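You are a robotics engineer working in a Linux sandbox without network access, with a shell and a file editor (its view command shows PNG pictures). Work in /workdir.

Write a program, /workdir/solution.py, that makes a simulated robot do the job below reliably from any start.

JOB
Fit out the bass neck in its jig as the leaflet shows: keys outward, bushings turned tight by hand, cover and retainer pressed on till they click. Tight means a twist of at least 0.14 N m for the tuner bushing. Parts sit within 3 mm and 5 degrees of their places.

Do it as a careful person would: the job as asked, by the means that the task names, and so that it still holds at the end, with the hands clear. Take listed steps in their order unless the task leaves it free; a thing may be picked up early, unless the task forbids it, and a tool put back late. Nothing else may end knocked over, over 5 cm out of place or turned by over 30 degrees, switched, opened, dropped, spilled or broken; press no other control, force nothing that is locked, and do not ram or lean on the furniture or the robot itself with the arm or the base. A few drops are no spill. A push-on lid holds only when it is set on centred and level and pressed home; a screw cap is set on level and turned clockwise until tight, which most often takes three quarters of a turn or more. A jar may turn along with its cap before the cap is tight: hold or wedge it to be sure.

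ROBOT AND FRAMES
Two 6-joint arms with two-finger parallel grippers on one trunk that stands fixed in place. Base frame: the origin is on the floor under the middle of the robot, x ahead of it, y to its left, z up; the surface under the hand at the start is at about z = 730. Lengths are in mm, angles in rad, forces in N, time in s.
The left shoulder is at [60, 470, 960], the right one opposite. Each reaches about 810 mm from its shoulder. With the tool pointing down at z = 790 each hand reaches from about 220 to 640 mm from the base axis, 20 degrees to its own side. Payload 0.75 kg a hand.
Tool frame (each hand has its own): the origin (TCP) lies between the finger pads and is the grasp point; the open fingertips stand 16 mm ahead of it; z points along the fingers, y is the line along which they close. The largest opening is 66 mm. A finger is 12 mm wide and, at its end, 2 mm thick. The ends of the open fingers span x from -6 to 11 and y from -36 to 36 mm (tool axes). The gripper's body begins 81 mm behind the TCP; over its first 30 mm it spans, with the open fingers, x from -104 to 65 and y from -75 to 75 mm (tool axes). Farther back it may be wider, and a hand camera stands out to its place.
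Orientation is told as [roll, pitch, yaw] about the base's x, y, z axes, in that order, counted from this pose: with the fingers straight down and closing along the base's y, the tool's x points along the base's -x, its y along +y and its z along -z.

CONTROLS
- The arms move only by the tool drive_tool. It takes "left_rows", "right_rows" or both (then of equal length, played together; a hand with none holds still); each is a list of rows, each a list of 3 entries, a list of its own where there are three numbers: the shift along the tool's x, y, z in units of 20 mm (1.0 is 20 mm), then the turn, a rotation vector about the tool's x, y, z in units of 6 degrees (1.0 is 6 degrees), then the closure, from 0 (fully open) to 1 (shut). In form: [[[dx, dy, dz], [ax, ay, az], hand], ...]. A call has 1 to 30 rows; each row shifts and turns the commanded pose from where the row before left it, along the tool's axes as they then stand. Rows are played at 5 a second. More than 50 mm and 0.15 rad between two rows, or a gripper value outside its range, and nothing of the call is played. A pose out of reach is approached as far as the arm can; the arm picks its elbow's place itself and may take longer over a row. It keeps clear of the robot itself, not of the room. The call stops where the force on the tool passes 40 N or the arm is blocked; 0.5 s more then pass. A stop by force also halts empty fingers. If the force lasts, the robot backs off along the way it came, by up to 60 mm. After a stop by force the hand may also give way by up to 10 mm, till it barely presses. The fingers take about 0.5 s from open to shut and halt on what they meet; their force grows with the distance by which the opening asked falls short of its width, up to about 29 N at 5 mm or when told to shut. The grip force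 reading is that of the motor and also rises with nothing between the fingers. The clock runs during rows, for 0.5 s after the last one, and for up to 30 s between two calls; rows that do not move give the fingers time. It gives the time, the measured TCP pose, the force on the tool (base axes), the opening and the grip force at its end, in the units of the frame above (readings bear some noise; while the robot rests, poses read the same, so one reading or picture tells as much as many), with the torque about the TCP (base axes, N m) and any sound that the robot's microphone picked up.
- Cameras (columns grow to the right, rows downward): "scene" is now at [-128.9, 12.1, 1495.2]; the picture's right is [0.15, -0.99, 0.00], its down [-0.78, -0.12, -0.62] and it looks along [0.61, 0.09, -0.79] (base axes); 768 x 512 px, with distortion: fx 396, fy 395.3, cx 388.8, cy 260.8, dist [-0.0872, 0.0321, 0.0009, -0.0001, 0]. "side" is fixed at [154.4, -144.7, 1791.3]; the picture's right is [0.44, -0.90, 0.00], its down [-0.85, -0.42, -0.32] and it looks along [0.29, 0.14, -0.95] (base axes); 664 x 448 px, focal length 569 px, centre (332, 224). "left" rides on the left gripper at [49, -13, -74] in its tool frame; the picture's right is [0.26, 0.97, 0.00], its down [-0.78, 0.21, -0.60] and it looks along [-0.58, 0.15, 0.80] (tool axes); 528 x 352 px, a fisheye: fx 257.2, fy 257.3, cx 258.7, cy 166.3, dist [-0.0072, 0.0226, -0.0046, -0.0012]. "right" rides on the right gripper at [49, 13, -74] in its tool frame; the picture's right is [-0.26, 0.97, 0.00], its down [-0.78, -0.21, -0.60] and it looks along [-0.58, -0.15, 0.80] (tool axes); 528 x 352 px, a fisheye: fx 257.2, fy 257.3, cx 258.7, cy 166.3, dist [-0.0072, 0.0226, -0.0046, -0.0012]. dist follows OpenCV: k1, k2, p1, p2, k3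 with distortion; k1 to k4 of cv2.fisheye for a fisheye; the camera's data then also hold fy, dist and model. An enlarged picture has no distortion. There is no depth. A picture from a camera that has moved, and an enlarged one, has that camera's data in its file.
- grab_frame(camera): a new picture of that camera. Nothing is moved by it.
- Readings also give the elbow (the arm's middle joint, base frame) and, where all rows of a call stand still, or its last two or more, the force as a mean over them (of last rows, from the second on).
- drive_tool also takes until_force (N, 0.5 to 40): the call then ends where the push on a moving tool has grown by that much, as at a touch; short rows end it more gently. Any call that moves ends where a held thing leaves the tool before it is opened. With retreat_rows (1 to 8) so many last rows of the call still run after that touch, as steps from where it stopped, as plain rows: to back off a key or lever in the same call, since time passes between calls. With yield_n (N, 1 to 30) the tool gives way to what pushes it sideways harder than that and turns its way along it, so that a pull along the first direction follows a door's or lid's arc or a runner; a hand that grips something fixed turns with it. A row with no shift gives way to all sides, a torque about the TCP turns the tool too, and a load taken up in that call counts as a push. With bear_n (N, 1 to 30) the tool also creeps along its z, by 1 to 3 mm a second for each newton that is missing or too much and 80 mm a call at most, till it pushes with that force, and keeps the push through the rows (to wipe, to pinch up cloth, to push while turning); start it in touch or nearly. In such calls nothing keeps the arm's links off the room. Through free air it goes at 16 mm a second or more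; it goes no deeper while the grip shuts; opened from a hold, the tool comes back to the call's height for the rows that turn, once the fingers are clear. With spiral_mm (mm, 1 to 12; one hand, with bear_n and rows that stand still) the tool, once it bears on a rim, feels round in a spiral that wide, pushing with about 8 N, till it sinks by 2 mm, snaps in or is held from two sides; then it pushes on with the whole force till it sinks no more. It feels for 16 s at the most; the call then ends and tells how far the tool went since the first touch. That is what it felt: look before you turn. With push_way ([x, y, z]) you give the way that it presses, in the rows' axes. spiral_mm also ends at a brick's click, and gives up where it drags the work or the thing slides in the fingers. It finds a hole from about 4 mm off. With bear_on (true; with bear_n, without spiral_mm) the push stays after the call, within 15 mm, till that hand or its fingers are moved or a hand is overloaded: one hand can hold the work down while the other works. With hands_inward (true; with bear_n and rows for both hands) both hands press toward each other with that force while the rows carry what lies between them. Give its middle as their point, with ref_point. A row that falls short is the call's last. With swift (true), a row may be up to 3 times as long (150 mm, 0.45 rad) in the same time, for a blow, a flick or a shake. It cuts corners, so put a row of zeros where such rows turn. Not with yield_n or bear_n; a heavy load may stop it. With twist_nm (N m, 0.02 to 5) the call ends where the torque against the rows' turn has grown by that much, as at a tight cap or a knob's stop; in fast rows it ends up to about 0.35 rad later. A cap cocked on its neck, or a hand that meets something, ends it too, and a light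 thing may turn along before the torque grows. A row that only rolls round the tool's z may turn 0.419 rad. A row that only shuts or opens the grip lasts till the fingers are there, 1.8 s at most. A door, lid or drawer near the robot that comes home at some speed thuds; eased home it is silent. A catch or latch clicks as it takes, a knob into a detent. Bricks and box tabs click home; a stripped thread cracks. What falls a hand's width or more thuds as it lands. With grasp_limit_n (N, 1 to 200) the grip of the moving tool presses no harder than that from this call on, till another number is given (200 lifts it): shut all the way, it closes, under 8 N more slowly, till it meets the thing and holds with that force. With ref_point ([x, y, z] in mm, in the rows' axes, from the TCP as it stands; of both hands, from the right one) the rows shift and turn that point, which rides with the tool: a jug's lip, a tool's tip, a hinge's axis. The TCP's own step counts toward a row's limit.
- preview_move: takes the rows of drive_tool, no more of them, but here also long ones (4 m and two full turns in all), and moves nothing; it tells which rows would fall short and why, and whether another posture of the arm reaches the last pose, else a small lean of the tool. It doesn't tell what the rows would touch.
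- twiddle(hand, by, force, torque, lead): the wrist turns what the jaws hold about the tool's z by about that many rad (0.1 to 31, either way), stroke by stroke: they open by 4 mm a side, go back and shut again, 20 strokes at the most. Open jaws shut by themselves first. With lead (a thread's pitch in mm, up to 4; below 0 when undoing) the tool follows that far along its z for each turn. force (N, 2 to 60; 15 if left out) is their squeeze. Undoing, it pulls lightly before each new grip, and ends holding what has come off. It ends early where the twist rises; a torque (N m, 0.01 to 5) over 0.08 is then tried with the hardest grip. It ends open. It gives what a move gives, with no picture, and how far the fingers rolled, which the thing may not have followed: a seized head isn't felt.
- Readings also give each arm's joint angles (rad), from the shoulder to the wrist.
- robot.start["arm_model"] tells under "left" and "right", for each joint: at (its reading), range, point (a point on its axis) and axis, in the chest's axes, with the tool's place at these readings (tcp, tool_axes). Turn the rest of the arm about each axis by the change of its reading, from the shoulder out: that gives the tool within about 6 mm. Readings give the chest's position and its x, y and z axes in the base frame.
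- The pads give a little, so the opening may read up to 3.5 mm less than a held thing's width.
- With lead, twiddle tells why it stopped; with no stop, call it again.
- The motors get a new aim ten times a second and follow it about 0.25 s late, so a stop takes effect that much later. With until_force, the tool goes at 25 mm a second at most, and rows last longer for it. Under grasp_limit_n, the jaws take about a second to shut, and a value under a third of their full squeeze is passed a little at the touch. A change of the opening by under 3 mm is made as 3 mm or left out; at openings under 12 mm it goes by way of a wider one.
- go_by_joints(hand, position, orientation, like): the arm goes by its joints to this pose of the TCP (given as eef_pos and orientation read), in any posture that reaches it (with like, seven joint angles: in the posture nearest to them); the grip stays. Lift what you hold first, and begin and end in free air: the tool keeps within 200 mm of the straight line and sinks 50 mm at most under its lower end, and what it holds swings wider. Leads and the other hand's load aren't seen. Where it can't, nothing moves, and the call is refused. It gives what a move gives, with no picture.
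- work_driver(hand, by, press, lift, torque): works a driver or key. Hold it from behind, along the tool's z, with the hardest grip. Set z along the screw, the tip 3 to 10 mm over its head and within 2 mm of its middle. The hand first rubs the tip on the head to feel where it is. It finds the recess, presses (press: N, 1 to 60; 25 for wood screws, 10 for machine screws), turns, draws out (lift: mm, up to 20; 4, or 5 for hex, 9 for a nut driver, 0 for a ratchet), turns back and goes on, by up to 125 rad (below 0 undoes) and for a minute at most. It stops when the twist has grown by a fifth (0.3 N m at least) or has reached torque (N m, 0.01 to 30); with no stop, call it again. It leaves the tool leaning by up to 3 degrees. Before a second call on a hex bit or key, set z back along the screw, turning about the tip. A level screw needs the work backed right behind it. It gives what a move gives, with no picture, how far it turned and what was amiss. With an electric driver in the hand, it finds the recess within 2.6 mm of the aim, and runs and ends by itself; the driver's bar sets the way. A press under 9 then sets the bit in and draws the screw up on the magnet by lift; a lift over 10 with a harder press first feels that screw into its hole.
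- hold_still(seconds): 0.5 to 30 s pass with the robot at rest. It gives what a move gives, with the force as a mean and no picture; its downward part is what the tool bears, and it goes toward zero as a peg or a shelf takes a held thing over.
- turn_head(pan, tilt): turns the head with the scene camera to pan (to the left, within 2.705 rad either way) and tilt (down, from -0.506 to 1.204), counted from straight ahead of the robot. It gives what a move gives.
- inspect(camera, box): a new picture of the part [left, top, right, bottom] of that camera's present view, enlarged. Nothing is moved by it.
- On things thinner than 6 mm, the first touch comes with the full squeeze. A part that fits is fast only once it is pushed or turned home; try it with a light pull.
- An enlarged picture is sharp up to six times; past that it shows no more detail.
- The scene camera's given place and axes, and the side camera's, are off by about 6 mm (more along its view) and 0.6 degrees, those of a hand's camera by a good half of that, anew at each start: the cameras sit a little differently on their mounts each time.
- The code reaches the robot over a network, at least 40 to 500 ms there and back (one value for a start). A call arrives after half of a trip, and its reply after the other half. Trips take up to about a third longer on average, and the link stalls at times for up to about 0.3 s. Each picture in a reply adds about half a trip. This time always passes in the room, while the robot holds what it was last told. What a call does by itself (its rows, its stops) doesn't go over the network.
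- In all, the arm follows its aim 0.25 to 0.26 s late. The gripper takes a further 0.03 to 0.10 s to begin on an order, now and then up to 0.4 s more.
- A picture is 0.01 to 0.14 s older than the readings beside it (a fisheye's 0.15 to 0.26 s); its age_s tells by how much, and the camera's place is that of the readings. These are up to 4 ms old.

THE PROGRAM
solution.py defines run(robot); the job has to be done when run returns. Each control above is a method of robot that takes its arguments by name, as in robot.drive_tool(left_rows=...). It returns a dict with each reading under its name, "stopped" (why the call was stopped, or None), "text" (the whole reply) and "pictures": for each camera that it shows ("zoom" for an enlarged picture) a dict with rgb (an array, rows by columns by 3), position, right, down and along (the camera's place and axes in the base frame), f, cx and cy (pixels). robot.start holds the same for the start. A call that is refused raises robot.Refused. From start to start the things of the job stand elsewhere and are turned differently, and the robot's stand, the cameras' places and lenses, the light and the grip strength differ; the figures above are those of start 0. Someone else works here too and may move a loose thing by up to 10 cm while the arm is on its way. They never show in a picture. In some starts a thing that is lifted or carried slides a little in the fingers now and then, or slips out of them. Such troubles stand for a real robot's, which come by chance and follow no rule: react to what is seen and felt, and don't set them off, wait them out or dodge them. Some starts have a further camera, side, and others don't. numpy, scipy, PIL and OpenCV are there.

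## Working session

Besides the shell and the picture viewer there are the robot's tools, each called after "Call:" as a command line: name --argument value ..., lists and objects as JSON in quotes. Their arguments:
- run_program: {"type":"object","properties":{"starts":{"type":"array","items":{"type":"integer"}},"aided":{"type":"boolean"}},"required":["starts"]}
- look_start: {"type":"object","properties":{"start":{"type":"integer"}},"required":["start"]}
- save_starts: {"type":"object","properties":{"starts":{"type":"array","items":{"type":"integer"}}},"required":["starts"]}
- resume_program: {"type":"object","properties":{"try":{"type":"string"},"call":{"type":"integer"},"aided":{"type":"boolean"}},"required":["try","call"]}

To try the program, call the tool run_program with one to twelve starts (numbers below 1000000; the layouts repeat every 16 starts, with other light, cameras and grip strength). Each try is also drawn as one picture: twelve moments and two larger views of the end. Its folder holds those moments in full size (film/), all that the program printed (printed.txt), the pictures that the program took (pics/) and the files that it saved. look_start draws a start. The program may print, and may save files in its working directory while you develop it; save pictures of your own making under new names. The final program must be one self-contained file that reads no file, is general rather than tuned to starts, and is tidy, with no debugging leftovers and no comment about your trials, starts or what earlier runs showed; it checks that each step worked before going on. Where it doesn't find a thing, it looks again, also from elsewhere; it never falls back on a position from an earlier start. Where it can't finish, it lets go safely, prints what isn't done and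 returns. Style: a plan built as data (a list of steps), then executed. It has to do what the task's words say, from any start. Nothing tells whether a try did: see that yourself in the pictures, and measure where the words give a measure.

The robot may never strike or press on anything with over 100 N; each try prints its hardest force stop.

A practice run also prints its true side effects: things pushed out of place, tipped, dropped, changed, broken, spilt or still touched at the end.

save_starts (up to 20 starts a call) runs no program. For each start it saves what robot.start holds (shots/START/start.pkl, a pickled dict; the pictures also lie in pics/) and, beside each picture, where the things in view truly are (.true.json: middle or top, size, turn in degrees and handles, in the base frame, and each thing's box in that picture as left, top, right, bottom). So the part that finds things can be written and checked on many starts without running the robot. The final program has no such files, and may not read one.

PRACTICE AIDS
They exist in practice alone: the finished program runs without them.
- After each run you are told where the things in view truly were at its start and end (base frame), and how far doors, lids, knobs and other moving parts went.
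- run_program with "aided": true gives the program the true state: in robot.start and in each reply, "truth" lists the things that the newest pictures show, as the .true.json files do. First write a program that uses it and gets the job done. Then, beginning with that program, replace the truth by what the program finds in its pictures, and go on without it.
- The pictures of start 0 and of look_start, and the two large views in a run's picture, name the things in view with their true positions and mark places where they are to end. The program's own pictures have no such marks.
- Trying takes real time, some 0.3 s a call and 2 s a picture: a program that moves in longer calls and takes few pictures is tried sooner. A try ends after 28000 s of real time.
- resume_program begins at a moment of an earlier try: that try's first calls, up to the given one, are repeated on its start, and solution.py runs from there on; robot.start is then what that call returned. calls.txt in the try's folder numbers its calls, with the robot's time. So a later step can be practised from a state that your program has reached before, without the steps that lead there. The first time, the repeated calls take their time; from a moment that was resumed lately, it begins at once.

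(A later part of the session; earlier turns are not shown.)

```bash
cd /workdir; cat src/a_geom.py src/b_shape.py src/c_view.py
```

```text
import collections
import contextlib
import functools
import itertools
import re

import cv2
import numpy as np
from scipy.spatial.transform import Rotation

# ------------------------------------------------------------------ geometry

DEG = np.pi / 180
X, Y, Z = np.eye(3)


def rot(vector):
    return cv2.Rodrigues(np.array(vector, float))[0]


def rotvec(R):
    return Rotation.from_matrix(R).as_rotvec()


def rx(a):
    c, s = np.cos(a), np.sin(a)
    return np.array([[1, 0, 0], [0, c, -s], [0, s, c]])


def ry(a):
    c, s = np.cos(a), np.sin(a)
    return np.array([[c, 0, s], [0, 1, 0], [-s, 0, c]])


def rz(a):
    c, s = np.cos(a), np.sin(a)
    return np.array([[c, -s, 0], [s, c, 0], [0, 0, 1]])


def pose(R=None, p=(0, 0, 0)):
    T = np.eye(4)
    if R is not None:
        T[:3, :3] = R
    T[:3, 3] = p
    return T


def at(x, y, z, yaw=0.0):
    return pose(rz(yaw), (x, y, z))


def inv(T):
    return pose(T[:3, :3].T, -T[:3, :3].T @ T[:3, 3])


def apply(T, points):
    return np.asarray(points, float) @ T[:3, :3].T + T[:3, 3]


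def nudged(T, twist):
    """T shifted by twist[:3] and turned about its own origin by twist[3:], in outer axes."""
    return pose(rot(twist[3:]) @ T[:3, :3], T[:3, 3] + twist[:3])


def shifted(T, shift):
    return pose(T[:3, :3], T[:3, 3] + shift)


def gap(A, B):
    """The twist for which nudged(A, twist) is B."""
    return np.r_[B[:3, 3] - A[:3, 3], rotvec(B[:3, :3] @ A[:3, :3].T)]


def unit(v):
    return v / (np.linalg.norm(v, axis=-1, keepdims=True) + 1e-12)


def length(v):
    return float(np.linalg.norm(v))


def wrap(a, period=2 * np.pi):
    return (a + period / 2) % period - period / 2


def yaw_of(T):
    return np.arctan2(T[1, 0] - T[0, 1], T[0, 0] + T[1, 1])


def angle_between(a, b):
    return float(np.arccos(np.clip(unit(a) @ unit(b), -1, 1)))


def skew(v):
    return np.array([[0, -v[2], v[1]], [v[2], 0, -v[0]], [-v[1], v[0], 0]])


def spread(xy, z, tilt, yaw):
    """Covariance of a pose from its standard deviations (mm, degrees)."""
    return np.diag(np.array([xy, xy, z, tilt * DEG, tilt * DEG, yaw * DEG]) ** 2)


def carry(source, target):
    """The matrix that tells a twist about the point source as one about the point target."""
    A = np.eye(6)
    A[:3, 3:] = -skew(np.asarray(target) - source)
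    return A


def about(point, T, deviations):
    """The covariance of a pose T whose deviations (mm, degrees) are told about another point."""
    A = carry(point, T[:3, 3])
    return A @ np.diag(np.array(deviations) * (1, 1, 1, DEG, DEG, DEG)) ** 2 @ A.T


def both(R):
    """The matrix that turns both halves of a twist."""
    return np.kron(np.eye(2), R)


def between(A, B, share):
    return nudged(A, share * gap(A, B))
# -------------------------------------------------------------------- shapes


def circle(radius, x=0.0, y=0.0, n=24):
    a = (np.arange(n) + 0.5) * 2 * np.pi / n
    return np.c_[x + radius * np.cos(a), y + radius * np.sin(a)]


def rounded(corners, radius):
    """An anticlockwise convex outline with its corners rounded off."""
    corners, out = np.asarray(corners, float), []
    for before, here, after in zip(np.roll(corners, 1, 0), corners, np.roll(corners, -1, 0)):
        u, v = unit(here - before), unit(after - here)
        turn = np.arctan2(u[0] * v[1] - u[1] * v[0], u @ v)
        centre = here + unit(v - u) * radius / np.cos(turn / 2)
        a = np.arctan2(-u[0], u[1]) + np.linspace(0, turn, 5)
        out.extend(centre + radius * np.c_[np.cos(a), np.sin(a)])
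    return np.array(out)


def rectangle(x0, x1, y0, y1, radius=0.0):
    corners = np.array([[x0, y0], [x1, y0], [x1, y1], [x0, y1]], float)
    return rounded(corners, radius) if radius else corners


def ring(outline, z):
    return np.c_[outline, np.broadcast_to(z, len(outline))]


class Shape:
    """A rigid thing as convex solids, with points along the edges that a camera can see."""

    def __init__(self, step):
        self.step = step
        self.solids = []
        self.rows = []

    def line(self, a, b, face, other_face, smooth=False, weight=1.0, bright=0):
        """An edge between two faces; seen from face, it is brighter on its left (1) or right (-1)."""
        a, b = np.asarray(a, float), np.asarray(b, float)
        size = length(b - a)
        n = max(1, int(round(size / self.step)))
        for k in range(n):
            self.rows.append(np.r_[a + (b - a) * (k + 0.5) / n, (b - a) / size, face, other_face,
                                   smooth, weight * size / n, bright])
        return self

    def mark(self, outline, z, weight=1.0, bright=0, face=Z):
        """The rim of a hole or an inlay in a level face."""
        points = ring(outline, z)
        for a, b in zip(points, np.roll(points, -1, 0)):
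            self.line(a, b, face, face, weight=weight, bright=bright * face[2])
        return self

    def loft(self, lower, upper, weights=(1.0, 1.0, 1.0), bright=0):
        """A solid between two rings; weights tell how well its foot, sides and top rim show."""
        after, above = np.roll(lower, -1, 0), np.roll(upper, -1, 0)
        sides = unit(np.cross(above - lower, upper - after))
        top = unit(np.cross(upper, above).sum(0))
        foot = -unit(np.cross(lower, after).sum(0))
        normals = np.vstack([sides, foot, top])
        corners = np.vstack([lower, upper])
        self.solids.append((normals, (corners @ normals.T).max(0), corners))
        for k, side in enumerate(sides):
            if weights[0]:
                self.line(lower[k], after[k], foot, side, weight=weights[0])
            if weights[1]:
                self.line(lower[k], upper[k], sides[k - 1], side, sides[k - 1] @ side > 0.8, weights[1])
            if weights[2]:
                self.line(upper[k], above[k], top, side, weight=weights[2], bright=bright)
        return self

    def prism(self, outline, z0, z1, weights=(1.0, 1.0, 1.0), bright=0):
        return self.loft(ring(outline, z0), ring(outline, z1), weights, bright)

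    def distance(self, points):
        """About how far each point is outside the shape."""
        return np.min([(points @ normals.T - offsets).max(1) for normals, offsets, _ in self.solids], 0)

    def clearance(self, points, cap):
        """The same, but no more than cap, which is quicker."""
        near = ((self.boxes[:, 0] < points.max(0) + cap) & (self.boxes[:, 1] > points.min(0) - cap)).all(1)
        least = np.full(len(points), float(cap))
        for k in np.flatnonzero(near):
            least = np.minimum(least, (self.solids[k][0] @ points.T - self.solids[k][1][:, None]).max(0))
        return least

    def inside(self, points, margin=0.0):
        return self.distance(points) < margin

    def done(self):
        """Pack the edge points, leaving out seams between solids that join flush."""
        rows = np.array(self.rows).reshape(-1, 15)
        P, A, B = rows[:, 0:3], rows[:, 6:9], rows[:, 9:12]
        seam = self.inside(P, -0.1)
        for one, two in ((A, B), (B, A)):
            beyond = P + 0.3 * unit(two - one * (one * two).sum(1, keepdims=True))
            flush = self.inside(beyond - 0.15 * one) & ~self.inside(beyond + 0.15 * one)
            seam |= flush & ((one * two).sum(1) < 0.8)
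        self.rows = rows[~seam]
        self.corners = np.vstack([solid[2] for solid in self.solids] + [P])
        self.boxes = np.array([(c.min(0), c.max(0)) for _, _, c in self.solids])
        self.middle = (self.corners.min(0) + self.corners.max(0)) / 2
        self.radius = np.linalg.norm(self.corners - self.middle, axis=1).max()
        self.balls = [(c.mean(0), np.linalg.norm(c - c.mean(0), axis=1).max()) for _, _, c in self.solids]
        return self

    def hides(self, points, eye, margin=-0.15):
        """Which points lie behind this shape as seen from eye (all in its own frame)."""
        hidden = np.zeros(len(points), bool)
        rays = eye - points
        squares = (rays * rays).sum(1)
        for (normals, offsets, _), (centre, radius) in zip(self.solids, self.balls):
            along = np.clip(((centre - points) * rays).sum(1) / squares, 0, 1)
            miss = points + along[:, None] * rays - centre
            near = np.flatnonzero(~hidden & ((miss * miss).sum(1) < (radius + margin + 1) ** 2))
            if len(near):
                room = offsets + margin - points[near] @ normals.T
                rate = rays[near] @ normals.T + 1e-9
                enter = np.where(rate < 0, room / rate, 0).max(1)
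                leave = np.where(rate > 0, room / rate, 1).min(1)
                hidden[near] = np.maximum(enter, 0) < np.minimum(leave, 1)
        return hidden

    def showing(self, eye):
        """The edge points that face eye and that the shape itself does not hide."""
        rows = self.rows
        rays = eye - rows[:, 0:3]
        one, two = (rays * rows[:, 6:9]).sum(1) > 0, (rays * rows[:, 9:12]).sum(1) > 0
        rows = rows[np.where(rows[:, 12] > 0, one != two, one | two)]
        return rows[~self.hides(rows[:, 0:3], eye)]


def joined(members):
    """Shapes at given poses as one."""
    whole = Shape(members[0][0].step)
    for shape, T in members:
        R, rows = T[:3, :3], shape.rows
        whole.solids += [(normals @ R.T, offsets + normals @ R.T @ T[:3, 3], apply(T, corners))
                         for normals, offsets, corners in shape.solids]
        whole.rows += list(np.c_[apply(T, rows[:, :3]), rows[:, 3:12] @ np.kron(np.eye(3), R.T), rows[:, 12:]])
    return whole.done()
# ------------------------------------------------------------------ pictures


class View:
    """A picture with its camera; T is the camera's pose (right, down, along)."""

    def __init__(self, picture):
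        u, _, v = np.linalg.svd(np.array([picture["right"], picture["down"], picture["along"]]).T)
        self.T = pose(u @ v, picture["position"])
        self.f = np.array([picture["f"], picture.get("fy", picture["f"])])
        self.c = np.array([picture["cx"], picture["cy"]]) - 0.5
        self.model = picture.get("model")
        self.k = picture.get("dist")
        self.rgb = np.asarray(picture["rgb"])
        self.size = np.array(self.rgb.shape[1::-1])
        self.image = cv2.GaussianBlur(self.rgb.astype(np.float32), (0, 0), 0.7)
        self.blind = np.zeros(self.rgb.shape[:2], np.uint8)
        self.gate = np.ones(self.rgb.shape[:2], np.float32)

    @property
    def eye(self):
        return self.T[:3, 3]

    def pixels(self, local):
        k = self.k
        if self.model == "fisheye":
            r = np.hypot(local[..., 0], local[..., 1]) + 1e-9
            t = np.minimum(np.arctan2(r, local[..., 2]), 1.5)
            s = t * t
            scale = t * (1 + s * (k[0] + s * (k[1] + s * (k[2] + s * k[3])))) / r
            return local[..., :2] * scale[..., None] * self.f + self.c
        u = local[..., :2] / np.maximum(local[..., 2:], 1e-3)
        if self.model == "radial":
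            x, y = u[..., 0], u[..., 1]
            s = x * x + y * y
            scale = 1 + s * (k[0] + s * (k[1] + s * k[4]))
            u = np.stack([x * scale + 2 * k[2] * x * y + k[3] * (s + 2 * x * x),
                          y * scale + k[2] * (s + 2 * y * y) + 2 * k[3] * x * y], -1)
        return u * self.f + self.c

    def project(self, points):
        return self.pixels((np.asarray(points, float) - self.eye) @ self.T[:3, :3])

    def within(self, uv, border=3):
        """Which pixels lie in the picture and outside its blind parts."""
        ok = ((uv > border) & (uv < self.size - 1 - border)).all(-1)
        whole = np.where(ok[..., None], uv + 0.5, 0).astype(int)
        return ok & (self.blind[whole[..., 1], whole[..., 0]] == 0)

    def sample(self, uv, image=None):
        uv = np.asarray(uv, np.float32)
        flat = uv.reshape(-1, uv.shape[-2] if uv.ndim > 2 else 1, 2)
        image = self.image if image is None else image
        parts = [cv2.remap(image, flat[k:k + 30000], None, cv2.INTER_LINEAR, borderMode=cv2.BORDER_REPLICATE)
                 for k in range(0, len(flat), 30000)]
        return np.concatenate(parts).reshape(uv.shape[:-1] + image.shape[2:])

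    def blank(self, corners):
        """Make the picture blind where it shows the convex body with these corners."""
        local = apply(inv(self.T), corners)
        local[:, 2] = np.maximum(local[:, 2], 5)
        outline = cv2.convexHull(np.clip(self.pixels(local), -3000, 3000).astype(np.int32))
        cv2.fillConvexPoly(self.blind, outline, 1)
        cv2.polylines(self.blind, [outline], True, 1, 6)

    def edges(self, uv, normals, bright, reach, keep=4):
        """Offsets and strengths (0 to 1) of the best edges that cross each search line."""
        steps = np.arange(-reach - 2, reach + 3.0)
        line = uv[:, None] + steps[:, None] * normals[:, None]
        aside = 1.2 * normals[:, None, ::-1] * (1, -1)
        one, two = self.sample(line + aside), self.sample(line - aside)
        colour = (one + two + self.sample(line)) / 3
        across = np.linalg.norm(colour[:, 2:] - colour[:, :-2], axis=2) / 2
        along = np.linalg.norm(one - two, axis=2)[:, 1:-1] / 2.4
        a, b, c = across[:, :-2], across[:, 1:-1], across[:, 2:]
        contrast = b / (2.0 + 0.04 * colour[:, 2:-2].mean(2))
        strength = contrast ** 2 / (1 + contrast ** 2) / (1 + (along[:, 1:-1] / (0.4 * b + 0.3)) ** 4)
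        strength *= ((b >= a) & (b > c) & self.within(line[:, 2:-2], 1)) * self.sample(line[:, 2:-2], self.gate)
        strength *= (colour[:, 3:-1] - colour[:, 1:-3]).sum(2) * bright[:, None] >= 0
        offsets = steps[2:-2] + 0.5 * (a - c) / np.minimum(a - 2 * b + c, -1e-6)
        best = np.argsort(-strength, 1)[:, :keep]
        strength = np.take_along_axis(strength, best, 1)
        return np.where(strength > 0, np.take_along_axis(offsets, best, 1), 0), strength


class Trace:
    """The edge points of a shape at a pose that one view shows."""

    def __init__(self, view, shape, T, others=(), most=500):
        rows = shape.showing(apply(inv(T), view.eye))
        rows = rows[view.within(view.project(apply(T, rows[:, :3])))]
        for other, place in others:
            back = inv(place)
            rows = rows[~other.hides(apply(back @ T, rows[:, :3]), apply(back, view.eye))]
        stride = len(rows) // most + 1
        rows = rows[::stride]
        self.view, self.points, self.bright = view, rows[:, :3], rows[:, 14]
        world = apply(T, self.points)
        self.uv = view.project(world)
        tangents = view.project(world + rows[:, 3:6] @ T[:3, :3].T * 0.1) - self.uv
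        self.normals = unit(tangents)[:, ::-1] * (1, -1)
        self.span = np.linalg.norm(tangents, axis=1) * 10 * rows[:, 13] * stride
        slopes = np.stack([((view.project(world + 0.1 * e) - self.uv) * self.normals).sum(1) * 10
                           for e in np.eye(3)], 1)
        self.scale = np.linalg.norm(slopes, axis=1)
        self.jacobian = np.c_[slopes, np.cross(world - T[:3, 3], slopes)]
        self.offsets = self.strength = np.zeros((0, 1))

    def search(self, reach):
        if len(self.uv):
            self.offsets, self.strength = self.view.edges(self.uv, self.normals, self.bright, int(reach))
        return self

    def moved(self, T):
        return ((self.view.project(apply(T, self.points)) - self.uv) * self.normals).sum(1)

    def pull(self, moved, blur):
        """For each point: how far its edge lies, and how sure that match is."""
        misses = self.offsets - moved[:, None]
        weights = self.strength * np.exp(-0.5 * (misses / blur[:, None]) ** 2)
        total = weights.sum(1)
        return (weights * misses).sum(1) / (total + 1e-9), total / (total + 0.15)

    def support(self):
        """Per point, how well an edge of the picture backs it up (0 to 1)."""
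        self.search(3)
        slack = np.hypot(0.9, 0.25 * self.scale)
        return (self.strength * np.exp(-0.5 * (self.offsets / slack[:, None]) ** 2)).max(1)


class Fit:
    """A pose, what the edges alone tell about it, the share of them found and their length."""

    def __init__(self, T, information, score, span):
        self.T, self.information, self.score, self.span = T, information, score, span


def rate(traces):
    """The share of the traced edges that the pictures back up, and their length."""
    span = sum(trace.span.sum() for trace in traces)
    return (sum(trace.support() @ trace.span for trace in traces) / span if span else 0.0), span


def refine(views, shape, T, prior, cov, others=(), blurs=(4.0, 2.0, 1.0), noise=0.12):
    """Draw a shape from the pose T onto the pictures' edges; prior and cov tell what is expected."""
    def traces():
        return [trace for trace in (Trace(view, shape, T, others) for view in views) if len(trace.uv)]

    firmness = np.linalg.inv(cov)
    for blur in blurs:
        searched = [trace.search(2.5 * blur + 2) for trace in traces()]
        for _ in range(4):
            information, drive = np.zeros((6, 6)), firmness @ gap(T, prior)
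            for trace in searched:
                miss, sure = trace.pull(trace.moved(T), np.hypot(blur, 0.2 * trace.scale))
                weight = sure * trace.span / 12 / (0.15 * blur ** 2 + (noise * trace.scale) ** 2)
                information += trace.jacobian.T @ (trace.jacobian * weight[:, None])
                drive += trace.jacobian.T @ (weight * miss)
            T = nudged(T, 1.3 * np.linalg.solve(firmness + information, drive))
    return Fit(T, information, *rate(traces()))


def match(view, shape, prior, cov, others=(), tries=24):
    """The best fit near the expected pose, from as many first guesses as its doubt calls for."""
    trace = Trace(view, shape, prior, others)
    if trace.span.sum() < 30:
        return Fit(prior, np.zeros((6, 6)), 0.0, 0.0)
    doubt = np.sqrt(np.average(((trace.jacobian @ cov) * trace.jacobian).sum(1), weights=trace.span))
    blurs = [b for b in (12.0, 8.0, 5.0, 3.0) if b < 1.5 * doubt][-4:] + [2.0, 1.0]
    guesses = np.random.default_rng(0).multivariate_normal(np.zeros(6), cov, int(np.clip(doubt - 2, 0, tries)))
    fits = [refine([view], shape, nudged(prior, guess), prior, 3 * cov, others, blurs)
            for guess in [np.zeros(6), *guesses]]
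    firmness = np.linalg.inv(cov)
    return max(fits, key=lambda fit: fit.score * min(1.0, 1.3 * fit.span / trace.span.sum())
               - 0.002 * gap(prior, fit.T) @ firmness @ gap(prior, fit.T))
```

```bash
cd /workdir; cat src/d_kin.py src/e_parts.py src/f_belief.py
```

```text
# ---------------------------------------------------------------- kinematics

SIDE = {"left": -1, "right": 1}
DOWN = np.diag([-1.0, 1.0, -1.0])
UPPER_ARM, FOREARM, HAND = np.array([59.55, 0, 300.0]), 300.0, 199.7
JOINT_LOW = np.array([-2.9, -1.65, 0.2, -2.9, 0.25, -2.85])
JOINT_HIGH = np.array([2.9, 1.208, 2.95, 2.9, 2.05, 2.85])
# Points of the hand from its wrist, how far each has to keep from the shoulder's column, and how far ahead of the stand.
HAND_POINTS = np.array([[0, 0, 0], [-11, 12, 112], [-11, -12, 112], [-7, 0, 153], [0, 0, HAND], [-79, 0, 67]])
COLUMN_RADII, STAND_FRONTS = np.array([[90, 151, 151, 155, 90, 92], [203, 239, 239, 228, 192, 202]])
STAND_TOP = 883.0


def shoulder(hand):
    return np.array([60.0, -470.0 * SIDE[hand], 960.0])


def chain(hand, q):
    """The tool's pose at these joint angles, with each joint's axis and a point on it."""
    s, base = SIDE[hand], shoulder(hand)
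    R0 = rz(s * q[0])
    R1 = R0 @ ry(q[1])
    R2 = R1 @ ry(q[2])
    R3 = R2 @ rz(s * q[3])
    R5 = R3 @ ry(q[4]) @ rz(s * q[5])
    elbow = base + R1 @ UPPER_ARM
    wrist = elbow + R2[:, 2] * FOREARM
    axes = np.array([s * Z, R0[:, 1], R0[:, 1], s * R2[:, 2], R3[:, 1], s * R5[:, 2]])
    return pose(R5, wrist + R5[:, 2] * HAND), axes, np.array([base, base, elbow, wrist, wrist, wrist])


def joints_for(hand, T):
    """The joint angles for tool poses, elbow up, and how far each wrist is from the shoulder."""
    s, R = SIDE[hand], T[..., :3, :3]
    w = T[..., :3, 3] - R[..., 2] * HAND - shoulder(hand)
    turn, out = np.arctan2(w[..., 1], w[..., 0]), np.hypot(w[..., 0], w[..., 1])
    stretch, upper, crook = np.hypot(out, w[..., 2]), length(UPPER_ARM), np.arctan2(UPPER_ARM[0], UPPER_ARM[2])
    bend = np.arccos(np.clip((stretch ** 2 - upper ** 2 - FOREARM ** 2) / (2 * upper * FOREARM), -1, 1))
    slope = np.arctan2(out, w[..., 2]) + np.arctan2(upper * np.sin(bend), FOREARM + upper * np.cos(bend))
    c, d, e, f = (v[..., None] for v in (np.cos(turn), np.sin(turn), np.cos(slope), np.sin(slope)))
    radial, second = c * R[..., 0, :] + d * R[..., 1, :], c * R[..., 1, :] - d * R[..., 0, :]
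    first, third = e * radial - f * R[..., 2, :], f * radial + e * R[..., 2, :]
    return np.stack([s * turn, slope - bend - crook, bend + crook, s * np.arctan2(second[..., 2], first[..., 2]),
                     np.arccos(np.clip(third[..., 2], -1, 1)), s * np.arctan2(third[..., 1], -third[..., 0])], -1), stretch


def elbow_room(hand, q):
    """How far the hand keeps from its shoulder's column and from the robot's stand at these joint angles."""
    q = np.atleast_2d(q) * (SIDE[hand], 1, 1, SIDE[hand], 1, SIDE[hand])
    upper = Rotation.from_euler("ZY", q[:, :2])
    fore = Rotation.from_euler("ZY", np.c_[q[:, 0], q[:, 1] + q[:, 2]])
    points = (HAND_POINTS @ (fore * Rotation.from_euler("ZYZ", q[:, 3:])).inv().as_matrix()
              + (upper.apply(UPPER_ARM) + fore.apply(FOREARM * Z))[:, None])
    column, points = np.linalg.norm(points[..., :2], axis=-1) - COLUMN_RADII, points + shoulder(hand)
    return np.minimum(column, np.maximum(points[..., 0] - STAND_FRONTS, points[..., 2] - STAND_TOP)).min(-1)


def jacobian(hand, q, point):
    _, axes, origins = chain(hand, q)
    return np.vstack([np.cross(axes, point - origins).T, axes.T])


def mount(hand):
    """The hand camera's nominal pose in the tool frame."""
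    s = SIDE[hand]
    along = unit(np.array([-0.5767, -0.154 * s, 0.8023]))
    right = unit(np.cross(Z, along) * -1)
    return pose(np.c_[right, np.cross(along, right), along], (49, 13 * s, -74))


def tool_reading(reply, hand):
    roll, pitch, yaw = reply[hand + "_orientation"]
    return pose(rz(yaw) @ ry(pitch) @ rx(roll) @ DOWN, reply[hand + "_eef_pos"])


def tool_at(point, yaw=0.0, tilt=0.0):
    """The fingers point down, tipped by tilt toward the heading yaw."""
    return pose(rz(yaw) @ ry(-tilt) @ DOWN, point)
# --------------------------------------------------------------------- parts
# The kit's frame has its origin on the mat under the middle of the neck as it is delivered,
# y along the neck toward its heel and x toward the jig.

TABLE_X, TABLE_Z = -82.0, -10.0
MAT = (-64.0, 457.0, -488.0, 348.0)
JIG_X, POCKET_Z, PLATE_Z, NECK_Z = 145.85, 12.0, 16.3, 27.0
HEAD_Z, SLOT_Z, BOARD_Z, NECK_BALANCE = 15.2, 21.7, 27.0, 22.0
FACE_Z = NECK_Z + HEAD_Z
HOLES = [(23.0, -200.3), (23.0, -252.3), (23.0, -304.3), (-23.0, -238.3), (-23.0, -290.3)]
NUT_Y, COVER_Y, RETAINER_XY = -123.0, -162.2, (-13.0, -200.3)
POST_TOP, WASHER_Z, TUBE_Z, HEX_Z, TAB_Z, PIN_Z = 51.5, 2.0, 10.5, 16.8, 6.5, 8.7
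PEG_Z, PEG_TOP = 8.0, 11.2
WASHER_PEGS = [at(72.0, 6.0 + 56 * k, PEG_Z) for k in range(5)]
BUSHING_PEGS = [(64.0, -392.2), (108.0, -448.2), (152.0, -392.2), (196.0, -448.2), (240.0, -392.2)]
NUT_TRAY, COVER_FRAME, RETAINER_BLOCK = (-8.0, -392.2), (-16.0, -448.2), (42.0, -448.2)
HOLDERS = {"washer": [T[:2, 3] for T in WASHER_PEGS], "bushing": BUSHING_PEGS, "nut": [NUT_TRAY],
           "cover": [COVER_FRAME], "retainer": [RETAINER_BLOCK]}
HOLLOWS = {"tuner": [(JIG_X + x, y) for x, y in HOLES], "nut": [NUT_TRAY], "cover": [COVER_FRAME, (JIG_X, COVER_Y)],
           "retainer": [RETAINER_BLOCK, (JIG_X + RETAINER_XY[0], RETAINER_XY[1])]}
LEAFLET = np.vstack([ring(rectangle(266, 455, -436, -6), 0), ring(rectangle(418, 455, -436, -6), 268)])
LABEL = np.array([(JIG_X - 37.6, y, z) for y in (31, 106) for z in (2, 10)])
UNSEEN = (0, 0, 0)


def around(centre, half_x, half_y, radius=0.0):
    return rectangle(centre[0] - half_x, centre[0] + half_x, centre[1] - half_y, centre[1] + half_y, radius)


def hexagon(across):
    a = np.arange(6) * np.pi / 3
    return across / np.sqrt(3) * np.c_[np.cos(a), np.sin(a)]


def kit_shape():
    """The mat with its holders, the jig and the leaflet."""
    shape = Shape(2.5)
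    shape.prism(rectangle(TABLE_X, 700, -1000, 900), TABLE_Z - 40, TABLE_Z, UNSEEN)
    shape.prism(rectangle(*MAT), TABLE_Z, 0, (0, 0, 0.3))
    shape.prism(rectangle(JIG_X - 37.6, JIG_X + 37.6, -188, 325, 6), 0, POCKET_Z, (0, 0, 0.4))
    shape.prism(rectangle(JIG_X - 45.9, JIG_X + 45.9, -330.2, -178.3, 6), 0, PLATE_Z, (0, 0, 1), 1)
    for x, y in HOLES:
        shape.mark(around((JIG_X + x, y - np.sign(x) * 2.5), 13.35, 15.85), PLATE_Z, bright=-1)
    shape.prism(rectangle(JIG_X - 32, JIG_X + 32, 270.3, 314.9), POCKET_Z, NECK_Z, (0.5, 0.5, 1))
    wall = np.array([[31.2, POCKET_Z], [38.1, POCKET_Z], [38.1, 40.4], [34.5, 40.4], [31.2, 36.4]])
    for s, ends in ((1, (312.2, 273.2)), (-1, (273.2, 312.2))):
        shape.loft(*[np.c_[JIG_X + s * wall[:, 0], np.full(5, y), wall[:, 1]] for y in ends])
    shape.prism(around(NUT_TRAY, 28.4, 8.95, 2), 0, 4.4, (0, 0, 1), 1)
    shape.prism(around(COVER_FRAME, 7, 13.5, 1), 0, 9.3, UNSEEN)
    shape.prism(around(RETAINER_BLOCK, 6.95, 6.95, 2), 0, 9.3, (0, 0, 1), 1)
    for x, y in BUSHING_PEGS:
        shape.prism(circle(4.1, x, y, 12), 0, 7.9, (0, 0.5, 1), 1)
    for x, y in (T[:2, 3] for T in WASHER_PEGS):
        shape.prism(circle(7.2, x, y, 12), 0, PEG_Z, UNSEEN).prism(circle(5.05, x, y, 12), PEG_Z, PEG_TOP, (0, 0, 1), 1)
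    return shape.loft(*np.split(LEAFLET, 2), UNSEEN).done()


def neck_half_width(y):
    return 22.4 + 8.0 * (y + 119.9) / 449.2


def neck_shape():
    shape = Shape(2.5)
    tip = rounded([[-41.7, -310.5], [41.7, -331], [41.7, -179], [-41.7, -205.3]], 6)[:10]
    outline = np.vstack([tip, [[41.7, -179], [22.6, -145.3], [-22.6, -145.3], [-41.7, -205.3]]])
    shape.prism(outline, 0, HEAD_Z, (0, 0, 1))
    for x, y in HOLES:
        shape.mark(circle(7.33, x, y), HEAD_Z, bright=-1)
    shape.mark(circle(2.3, *RETAINER_XY, 12), HEAD_Z, bright=-1).mark(around((0, COVER_Y), 3.8, 9.35), HEAD_Z, bright=-1)
    shape.loft(ring(rectangle(-22.6, 22.6, -145.3, -126.1), HEAD_Z), ring(rectangle(-22.5, 22.5, -129, -126.1), 25), UNSEEN)
    shape.prism(rectangle(-22.5, 22.5, -145.3, -119.9), 0, HEAD_Z, UNSEEN)
    shape.prism(rectangle(-22.5, 22.5, -126.1, -119.9), HEAD_Z, SLOT_Z, UNSEEN)
    shape.prism(np.array([[-22.3, -119.9], [22.3, -119.9], [30.3, 329.3], [-30.3, 329.3]]), 0, BOARD_Z, (0, 0, 0.4))
    for y in -120.1 + 635.4 * (1 - 2 ** (-np.arange(1, 22) / 12)):
        w = neck_half_width(y) - 1.5
        for s in (1, -1):
            shape.line((-w, y + 1.05 * s, BOARD_Z + 0.7), (w, y + 1.05 * s, BOARD_Z + 0.7), Z, Z, weight=0.4, bright=-s)
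    return shape.done()


def tuner_shape():
    """Its origin is under the post; the key points along x."""
    def shaft(radius, x0, x1):
        return [np.c_[np.full(12, x), circle(radius, -11.4, 9, 12)] for x in (x0, x1)]

    key = np.array([[31.8, -6.6], [47, -15.1], [55.5, -12.1], [55.5, 12.1], [47, 15.1], [31.8, 6.6]]) - (0, 11.4)
    shape = Shape(1.5)
    shape.prism(circle(12.9, n=32), 0, 15, (0.3, 0.3, 1)).prism(rectangle(-12.8, 12.8, -17.9, -5.2, 2.5), 0, 15, (0.3, 0.3, 1))
    shape.prism(circle(6.8), 15, 18.7, (0.3, 0, 0.5)).prism(circle(4.6), 18.7, 40, (0, 1, 0))
    shape.prism(circle(3.6), 40, 47, UNSEEN).prism(circle(4.7), 47, 50.5, (0, 1, 0.5))
    shape.loft(ring(circle(4.7), 50.5), ring(circle(3.6), POST_TOP), (0, 0, 1))
    shape.loft(*shaft(4.2, 12, 16.7), (0, 0.5, 0.3)).loft(*shaft(2.5, 16.7, 33), (0, 0.5, 0))
    return shape.prism(rounded(key, 3), 6.5, 11.4, (0.2, 0, 1)).done()


def washer_shape():
    shape = Shape(1.0).prism(circle(10.75, n=32), 0, 1.5, (0.3, 0, 0.5))
    shape.loft(ring(circle(10.75, n=32), 1.5), ring(circle(10.25, n=32), WASHER_Z), (0, 0, 1))
    return shape.mark(circle(6.3), WASHER_Z).mark(circle(6.3), 0, face=-Z).done()


def bushing_shape():
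    shape = Shape(1.0).prism(circle(5.9), 0, TUBE_Z, (0.5, 0.5, 0)).prism(hexagon(18.9), TUBE_Z, HEX_Z, (0.5, 0.3, 1))
    shape.prism(circle(9.3), HEX_Z, 17.4, (0, 0, 1))
    return shape.mark(circle(5.0), 17.4).mark(circle(5.0), 0, face=-Z).done()


def nut_shape():
    shape = Shape(1.0).prism(around((0, 0), 22.5, 2.5), 0, 9, (0.5, 0.5, 1))
    for x, side in itertools.product(np.arange(-2, 3) * 9.0, (1, -1)):
        shape.line((x + 0.7 * side, -2.5, 9), (x + 0.7 * side, 2.5, 9), Z, Z)
    return shape.done()


def cover_shape():
    """Its wide end points along y."""
    def outline(less):
        narrow, wide, half = 5.85 - less, 10.8 - less, 15.4 - less
        return rounded([[-narrow, -half], [narrow, -half], [wide, half], [-wide, half]], 2.5 - less)

    shape = Shape(1.0).prism(around((0, 0), 2.8, 8.4), 0, TAB_Z, (0.5, 0.5, 0))
    shape.prism(outline(0), TAB_Z, 9.7, (1, 0, 0.3))
    return shape.loft(ring(outline(0), 9.7), ring(outline(0.6), 10.3), (0, 0, 0.7)).done()


def retainer_shape():
    shape = Shape(1.0).loft(ring(circle(1.2, n=12), 0.2), ring(circle(2.0, n=12), 1.0), (0.5, 0.5, 0))
    shape.prism(circle(2.0, n=12), 1.0, PIN_Z, (0, 1, 0)).prism(circle(4.6, n=16), PIN_Z, 11.4, (0.4, 0.5, 0))
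    shape.prism(circle(8.0), 11.4, 17.2, (1, 1, 0.5))
    return shape.loft(ring(circle(8.0), 17.2), ring(circle(7.0), 18.4), (0, 0, 0.6)).done()


def finger_shape(side, padded=False):
    """One finger in the tool's frame, with the hand shut: as it looks, or padded as far as it touches things."""
    def section(x0, x1, y0, y1, z):
        return ring(rectangle(x0, x1, *sorted((side * y0, side * y1))), z)

    root, tip = section(-21.7, 19.3, 5.5, 27, -40), section(-1.5, 8.9, 0, 0.7, 16)
    sections = [root, section(-3.5, 10.5, 0.15, 2.4, 14.3), tip] if padded else [root, tip]
    shape = Shape(1.5)
    for lower, upper in zip(sections, sections[1:]):
        shape.loft(lower, upper, (0, 1, 1))
    return shape.loft(section(-29, 27, 7, 30, -81), section(-29, 27, 5.5, 27, -40), UNSEEN).done()


def palm_shape():
    """The gripper's body and its camera in the tool's frame, with some room round them."""
    shape = Shape(12).prism(rectangle(-108, 69, -79, 79), -200, -77)
    return shape.prism(rectangle(30, 72, -36, 36), -77, -63).done()


SHAPES = {"kit": kit_shape(), "neck": neck_shape(), "tuner": tuner_shape(), "washer": washer_shape(),
          "bushing": bushing_shape(), "nut": nut_shape(), "cover": cover_shape(), "retainer": retainer_shape(),
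          "finger": finger_shape(1), "thumb": finger_shape(-1), "palm": palm_shape(),
          "padded finger": finger_shape(1, True), "padded thumb": finger_shape(-1, True)}
# -------------------------------------------------------------------- belief


class Belief:
    """Poses and errors, six numbers each, that are estimated together by a Kalman filter."""

    def __init__(self):
        self.values, self.slots, self.cov = {}, {}, np.zeros((0, 0))

    def __getitem__(self, key):
        return self.values[key]

    def set(self, key, value, cov):
        if key not in self.slots:
            self.slots[key] = slice(len(self.cov), len(self.cov) + 6)
            self.cov = np.pad(self.cov, (0, 6))
        self.values[key] = np.array(value, float)
        self.fade(key, 0.0, cov)

    def forget(self, key):
        gone = np.r_[self.slots.pop(key)]
        del self.values[key]
        self.cov = np.delete(np.delete(self.cov, gone, 0), gone, 1)
        self.slots = {key: slice(6 * k, 6 * k + 6) for k, key in enumerate(self.slots)}

    def fade(self, key, kept, cov):
        """Keep only a share of what is known about an entry, and add new doubt."""
        slot = self.slots[key]
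        self.cov[slot] *= kept
        self.cov[:, slot] *= kept
        self.cov[slot, slot] += cov

    def matrix(self, slopes):
        H = np.zeros((6, len(self.cov)))
        for key, slope in slopes.items():
            H[:, self.slots[key]] = slope
        return H

    def doubt(self, slopes):
        """The covariance of a twist that depends on the entries by these slopes."""
        H = self.matrix(slopes)
        return H @ self.cov @ H.T

    def learn(self, slopes, information, drive):
        H = self.matrix(slopes)
        gain = self.cov @ H.T @ np.linalg.inv(np.eye(6) + information @ H @ self.cov @ H.T)
        change = gain @ drive
        self.cov = self.cov - gain @ information @ H @ self.cov
        self.cov = (self.cov + self.cov.T) / 2
        for key, slot in self.slots.items():
            value = self.values[key]
            self.values[key] = nudged(value, change[slot]) if value.ndim == 2 else value + change[slot]
```

```bash
cd /workdir; cat src/g_arm.py; ls -la runs/059_start428 | head -30
```

```text
# ---------------------------------------------------------------------- arms

STIFFNESS = np.array([205.0, 205.0, 205.0, 150.0, 150.0, 150.0]) * 1000
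OPENING, REACH = 66.0, 597.0
LOCAL_DOUBT = spread(0.25, 0.25, 0.08, 0.08)


class Trouble(Exception):
    """A step did not go as planned; lost is a part that is not where it was thought to be."""

    def __init__(self, message, lost=None):
        super().__init__(message)
        self.lost = lost


def droop(hand, q):
    """How far the aim has to lead each joint to hold it, and how much more to move it."""
    T, axes, origins = chain(hand, q)
    weight = np.zeros(6)
    for mass, centre, n in ((0.8, origins[1:3].mean(0), 2), (0.9, origins[2:4].mean(0), 3),
                            (0.9, apply(T, (-8, 0, -115)), 6)):
        weight[:n] += (np.cross(centre - origins[:n], (0, 0, -9.81e-3 * mass)) * axes[:n]).sum(1)
    sag = np.array([0, -3, 0, 0, 0, 0]) - np.array([0, 2.65, 1.5, 6, 6, 0]) * weight
    friction = np.array([2.2, 10 + 1.2 * abs(weight[1]), 4.5, 2.5, 2.5, 2.5])
    return sag / 1000, friction / 1000


class Arm:
    """One arm. Poses are true ones in the kit's frame; aim is the robot's commanded pose.
    Balks are the joint angles at which the robot would not go on."""

    def __init__(self, robot, hand, belief):
        self.robot, self.hand, self.belief = robot, hand, belief
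        self.aim = tool_reading(robot.start, hand)
        self.q = joints_for(hand, self.aim)[0]
        self.trim = np.zeros(6)
        self.load = np.zeros(6)
        self.closure = self.phase = 0.0
        self.held, self.clicks, self.balks = None, 0, []
        self.parked = self.synced = False
        self.start_over(np.eye(4))
        self.read(robot.start)

    def read(self, reply):
        before, self.reply = self.q, reply
        self.q = joints_for(self.hand, tool_reading(reply, self.hand))[0]
        self.width = reply[self.hand + "_gripper_width"]
        self.force = np.array(reply.get(self.hand + "_mean force", reply[self.hand + "_ft_force"]))
        self.moment = np.array(reply[self.hand + "_moment"])
        for sound in re.findall(r"snap|click|pop", "".join(re.findall("heard.*", reply.get("text", "")))):
            self.clicks += -1 if sound == "pop" else 1
        kept = np.exp(-length(self.q - before) / 0.8)
        self.trim *= kept
        self.belief.values[self.hand, "local"] *= kept
        self.belief.fade((self.hand, "local"), kept, (1 - kept ** 2) * LOCAL_DOUBT)

    def start_over(self, base):
        """Take a rough pose of the robot's base; it and the arm's errors are yet to be learnt."""
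        hand, A = self.hand, carry(apply(base, shoulder(self.hand)), base[:3, 3])
        self.belief.set((hand, "base"), base, A @ spread(9, 8, 0.15, 0.7) @ A.T)
        self.belief.set((hand, "joints"), np.zeros(6), np.diag([0.018, 0.008, 0.008, 0.055, 0.05, 0.05]) ** 2)
        self.belief.set((hand, "mount"), mount(hand), spread(3.5, 3.5, 0.45, 0.45))
        self.belief.set((hand, "local"), np.zeros(6), LOCAL_DOUBT)
        self.oriented = False

    @property
    def base(self):
        return self.belief[self.hand, "base"]

    def heading(self, point):
        out = point - apply(self.base, shoulder(self.hand))
        return np.arctan2(out[1], out[0])

    def place_of(self, q):
        T = self.base @ chain(self.hand, q + self.belief[self.hand, "joints"])[0]
        return nudged(T, self.belief[self.hand, "local"])

    @property
    def tool(self):
        return self.place_of(self.q)

    def joints(self, T):
        """The joint readings at which the tool is truly at T."""
        q, stretch = joints_for(self.hand, inv(self.base) @ nudged(T, -self.belief[self.hand, "local"]))
        if stretch > REACH + 8:
            raise Trouble("a place is out of reach")
        return q - self.belief[self.hand, "joints"]

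    def strain(self, T):
        """How awkward these tool poses are for the arm: 0 for easy, inf for out of reach."""
        q, stretch = joints_for(self.hand, inv(self.base) @ T)
        q = q - self.belief[self.hand, "joints"]
        slack, room = np.minimum(q - JOINT_LOW, JOINT_HIGH - q).min(-1), elbow_room(self.hand, q)
        cost = (np.maximum(0, 0.25 / (1 - (stretch / 606) ** 2) - 0.55) + (np.maximum(0, 0.35 - slack) / 0.35) ** 2
                + (np.maximum(0, 35 - room) / 17) ** 2 + 0.03 * q[..., 5] ** 2
                + (0.05 + (np.maximum(0, 0.6 - q[..., 4]) / 0.2) ** 2) * q[..., 3] ** 2
                + sum(3 * np.exp(-((q - balk) ** 2).sum(-1) / 0.3 ** 2) for balk in self.balks))
        return np.where((stretch < REACH - 2) & (slack > 0) & (room > 8), cost, np.inf)

    def slopes(self, point):
        """How the tool's twist about a point depends on the entries of the belief."""
        base, hand = self.base, self.hand
        by_joints = jacobian(hand, self.q + self.belief[hand, "joints"], apply(inv(base), point))
        return {(hand, "base"): carry(base[:3, 3], point), (hand, "joints"): both(base[:3, :3]) @ by_joints,
                (hand, "local"): carry(self.tool[:3, 3], point)}

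    def lead(self, q, way, wrench=0.0):
        """The aim that takes the joints to q from the given sides, exerting a wrench at the tool."""
        sag, friction = droop(self.hand, q)
        J = both(self.base[:3, :3]) @ jacobian(self.hand, q, chain(self.hand, q)[0][:3, 3])
        return chain(self.hand, q + sag + way * friction + self.trim + J.T @ (self.load + wrench) / STIFFNESS)[0]

    def rows_to(self, aims):
        rows = []
        for aim in aims:
            step = inv(self.aim) @ aim
            shift, turn = step[:3, 3], rotvec(step[:3, :3])
            n = int(max(length(shift) / 49, length(turn) / 0.148)) + 1
            rows += [[(rot(-turn * k / n) @ shift / n / 20).tolist(), (turn / n / (6 * DEG)).tolist(), self.closure]
                     for k in range(n)]
            self.aim = aim
        return rows

    def play(self, aims, **options):
        """Play the rows through these aims; True if a stop that was asked for ended them."""
        rows = self.rows_to(aims)
        for k in range(0, len(rows), 30):
            self.read(self.robot.drive_tool(**{self.hand + "_rows": rows[k:k + 30]}, **options))
            why = self.reply["stopped"] or next((key for key in self.reply if "out of reach" in key), None)
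            if why:
                self.aim, self.synced = tool_reading(self.reply, self.hand), False
                if "out of reach" in why:
                    self.balks.append(self.q)
                if "asked" not in why:
                    raise Trouble(why)
                self.aim = shifted(chain(self.hand, self.q + droop(self.hand, self.q)[0])[0], -3 * Z)
                return True
        return False

    def follow(self, path, wrench=0.0, width=None, **options):
        """Go through these joint angles, one a row, and ease the joints.
        With a width, the fingers are set to it first, and the wrench ends with the path."""
        ways = np.clip(np.diff([self.q, *path], axis=0) / 0.001, -1, 1)
        aims = [self.lead(q, way, wrench) for q, way in zip(path, ways)]
        if width is not None:
            self.closure, wrench = float(np.clip(1 - width / OPENING, 0, 1)), 0.0
            aims.insert(0, self.aim)
        return self.play(aims + [aims[-1], self.lead(path[-1], 0.0, wrench)], **options)

    def line(self, T, step, start=None):
        """The joint angles along a straight move, with so many millimetres to a row."""
        start = self.tool if start is None else start
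        twist = gap(start, T)
        n = int(max(length(twist[:3]) / step, length(twist[3:]) / min(0.12, step / 150))) + 1
        return [self.joints(nudged(start, k / n * twist)) for k in range(1, n + 1)]

    def raised(self, T, height, pull=0.0):
        """The joint angles for T lifted by a height and drawn in by a pull, or more where the arm is too short."""
        T = shifted(T, height * Z)
        out = apply(T, -HAND * Z) - apply(self.base, shoulder(self.hand))
        pull = max(pull, (length(out) - REACH + 10) * (height > 0))
        q = self.joints(shifted(T, -unit(out) * pull))
        return np.clip(q, JOINT_LOW, JOINT_HIGH) if height > 0 or pull else q

    def paced(self, corners, step):
        """Joint angles, one a row, along a way through these, with a gentle start and end."""
        dense = np.vstack([np.linspace(a, b, 8, endpoint=False) for a, b in zip(corners, corners[1:])] + [corners[-1]])
        poses = [chain(self.hand, q)[0] for q in dense]
        rows = np.cumsum([0] + [max(length(twist[:3]) / step, length(twist[3:]) / min(0.135, step / 200)) + 1e-6
                                for twist in map(gap, poses, poses[1:])])
        counts = np.arange(1, int(rows[-1]) + 4)
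        marks = np.cumsum(np.minimum(2.6, np.minimum(counts, counts[::-1])))
        return np.array([np.interp(marks / marks[-1] * rows[-1], rows, angles) for angles in dense.T]).T

    def move(self, T, step=15.0, **options):
        """Go straight to T, aiming a little past it in height because the joints stop short."""
        past = np.clip((T[2, 3] - self.tool[2, 3]) / 8, -1.0, 1.0)
        self.follow(self.line(shifted(T, past * Z), step), **options)

    def settle(self, T, tolerance=0.7, tries=5, point=(0, 0, 0)):
        """Get a point of the tool to its place at T, by short runs from above that unstick the joints."""
        q = self.joints(T)
        inward = unit((apply(self.base, shoulder(self.hand)) - T[:3, 3]) * (1, 1, 0))
        inward *= 1 if elbow_room(self.hand, q) > 20 else -1
        back = self.joints(shifted(T, 5 * inward + 4 * np.cross(Z, inward) + 8 * Z))
        for n in range(tries + 1):
            miss = apply(T, point) - apply(self.tool, point)
            if n == tries or (length(miss * (1, 1, 0.5)) < tolerance and length(gap(self.tool, T)[3:]) < 0.02):
                return length(miss[:2])
            self.follow([back + (q - back) * share for share in (0, 0.35, 0.7, 1)])
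            self.trim += np.clip(q - self.q, -0.01, 0.01) / (n + 1.7)

    def stir(self, T, radius, wrench):
        """Spiral out from T and back in the level plane while exerting a wrench."""
        self.phase += 2.4
        shares = (0.4, 0.6, 0.8, 1, 1, 1, 0.8, 0.6, 0.4, 0.2, 0)
        self.follow([self.joints(shifted(T, radius * share * rz(self.phase + 1.3 * k) @ X))
                     for k, share in enumerate(shares)], wrench)

    def wiggle(self, T, radius, wrench):
        """Go to and fro across T in the level plane, on ever new lines, while exerting a wrench."""
        self.phase += 0.7
        tips = [radius * rz(self.phase + 2.75 * k) @ X for k in range(7)] + [np.zeros(3)]
        self.follow([self.joints(shifted(T, tip)) for tip in np.repeat(tips, 2, 0)], wrench)

    def grip(self, width, force=200):
        """Open or close the fingers where the arm stands."""
        self.closure = float(np.clip(1 - width / OPENING, 0, 1))
        self.play([self.aim] * (3 if width else 5), grasp_limit_n=force)

    def jump(self, T):
        """Go by the joints to T, which also makes the commanded pose known exactly."""
        aim = self.lead(self.joints(T), 0.0)
        angles = Rotation.from_matrix(aim[:3, :3] @ DOWN).as_euler("xyz")
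        self.read(self.robot.go_by_joints(hand=self.hand, position=aim[:3, 3].tolist(), orientation=angles.tolist()))
        self.aim, self.synced = aim, True
total 8
drwxr-xr-x   2 agent agent 4096 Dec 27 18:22 .
drwxr-xr-x 178 agent agent 4096 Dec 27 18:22 ..
```

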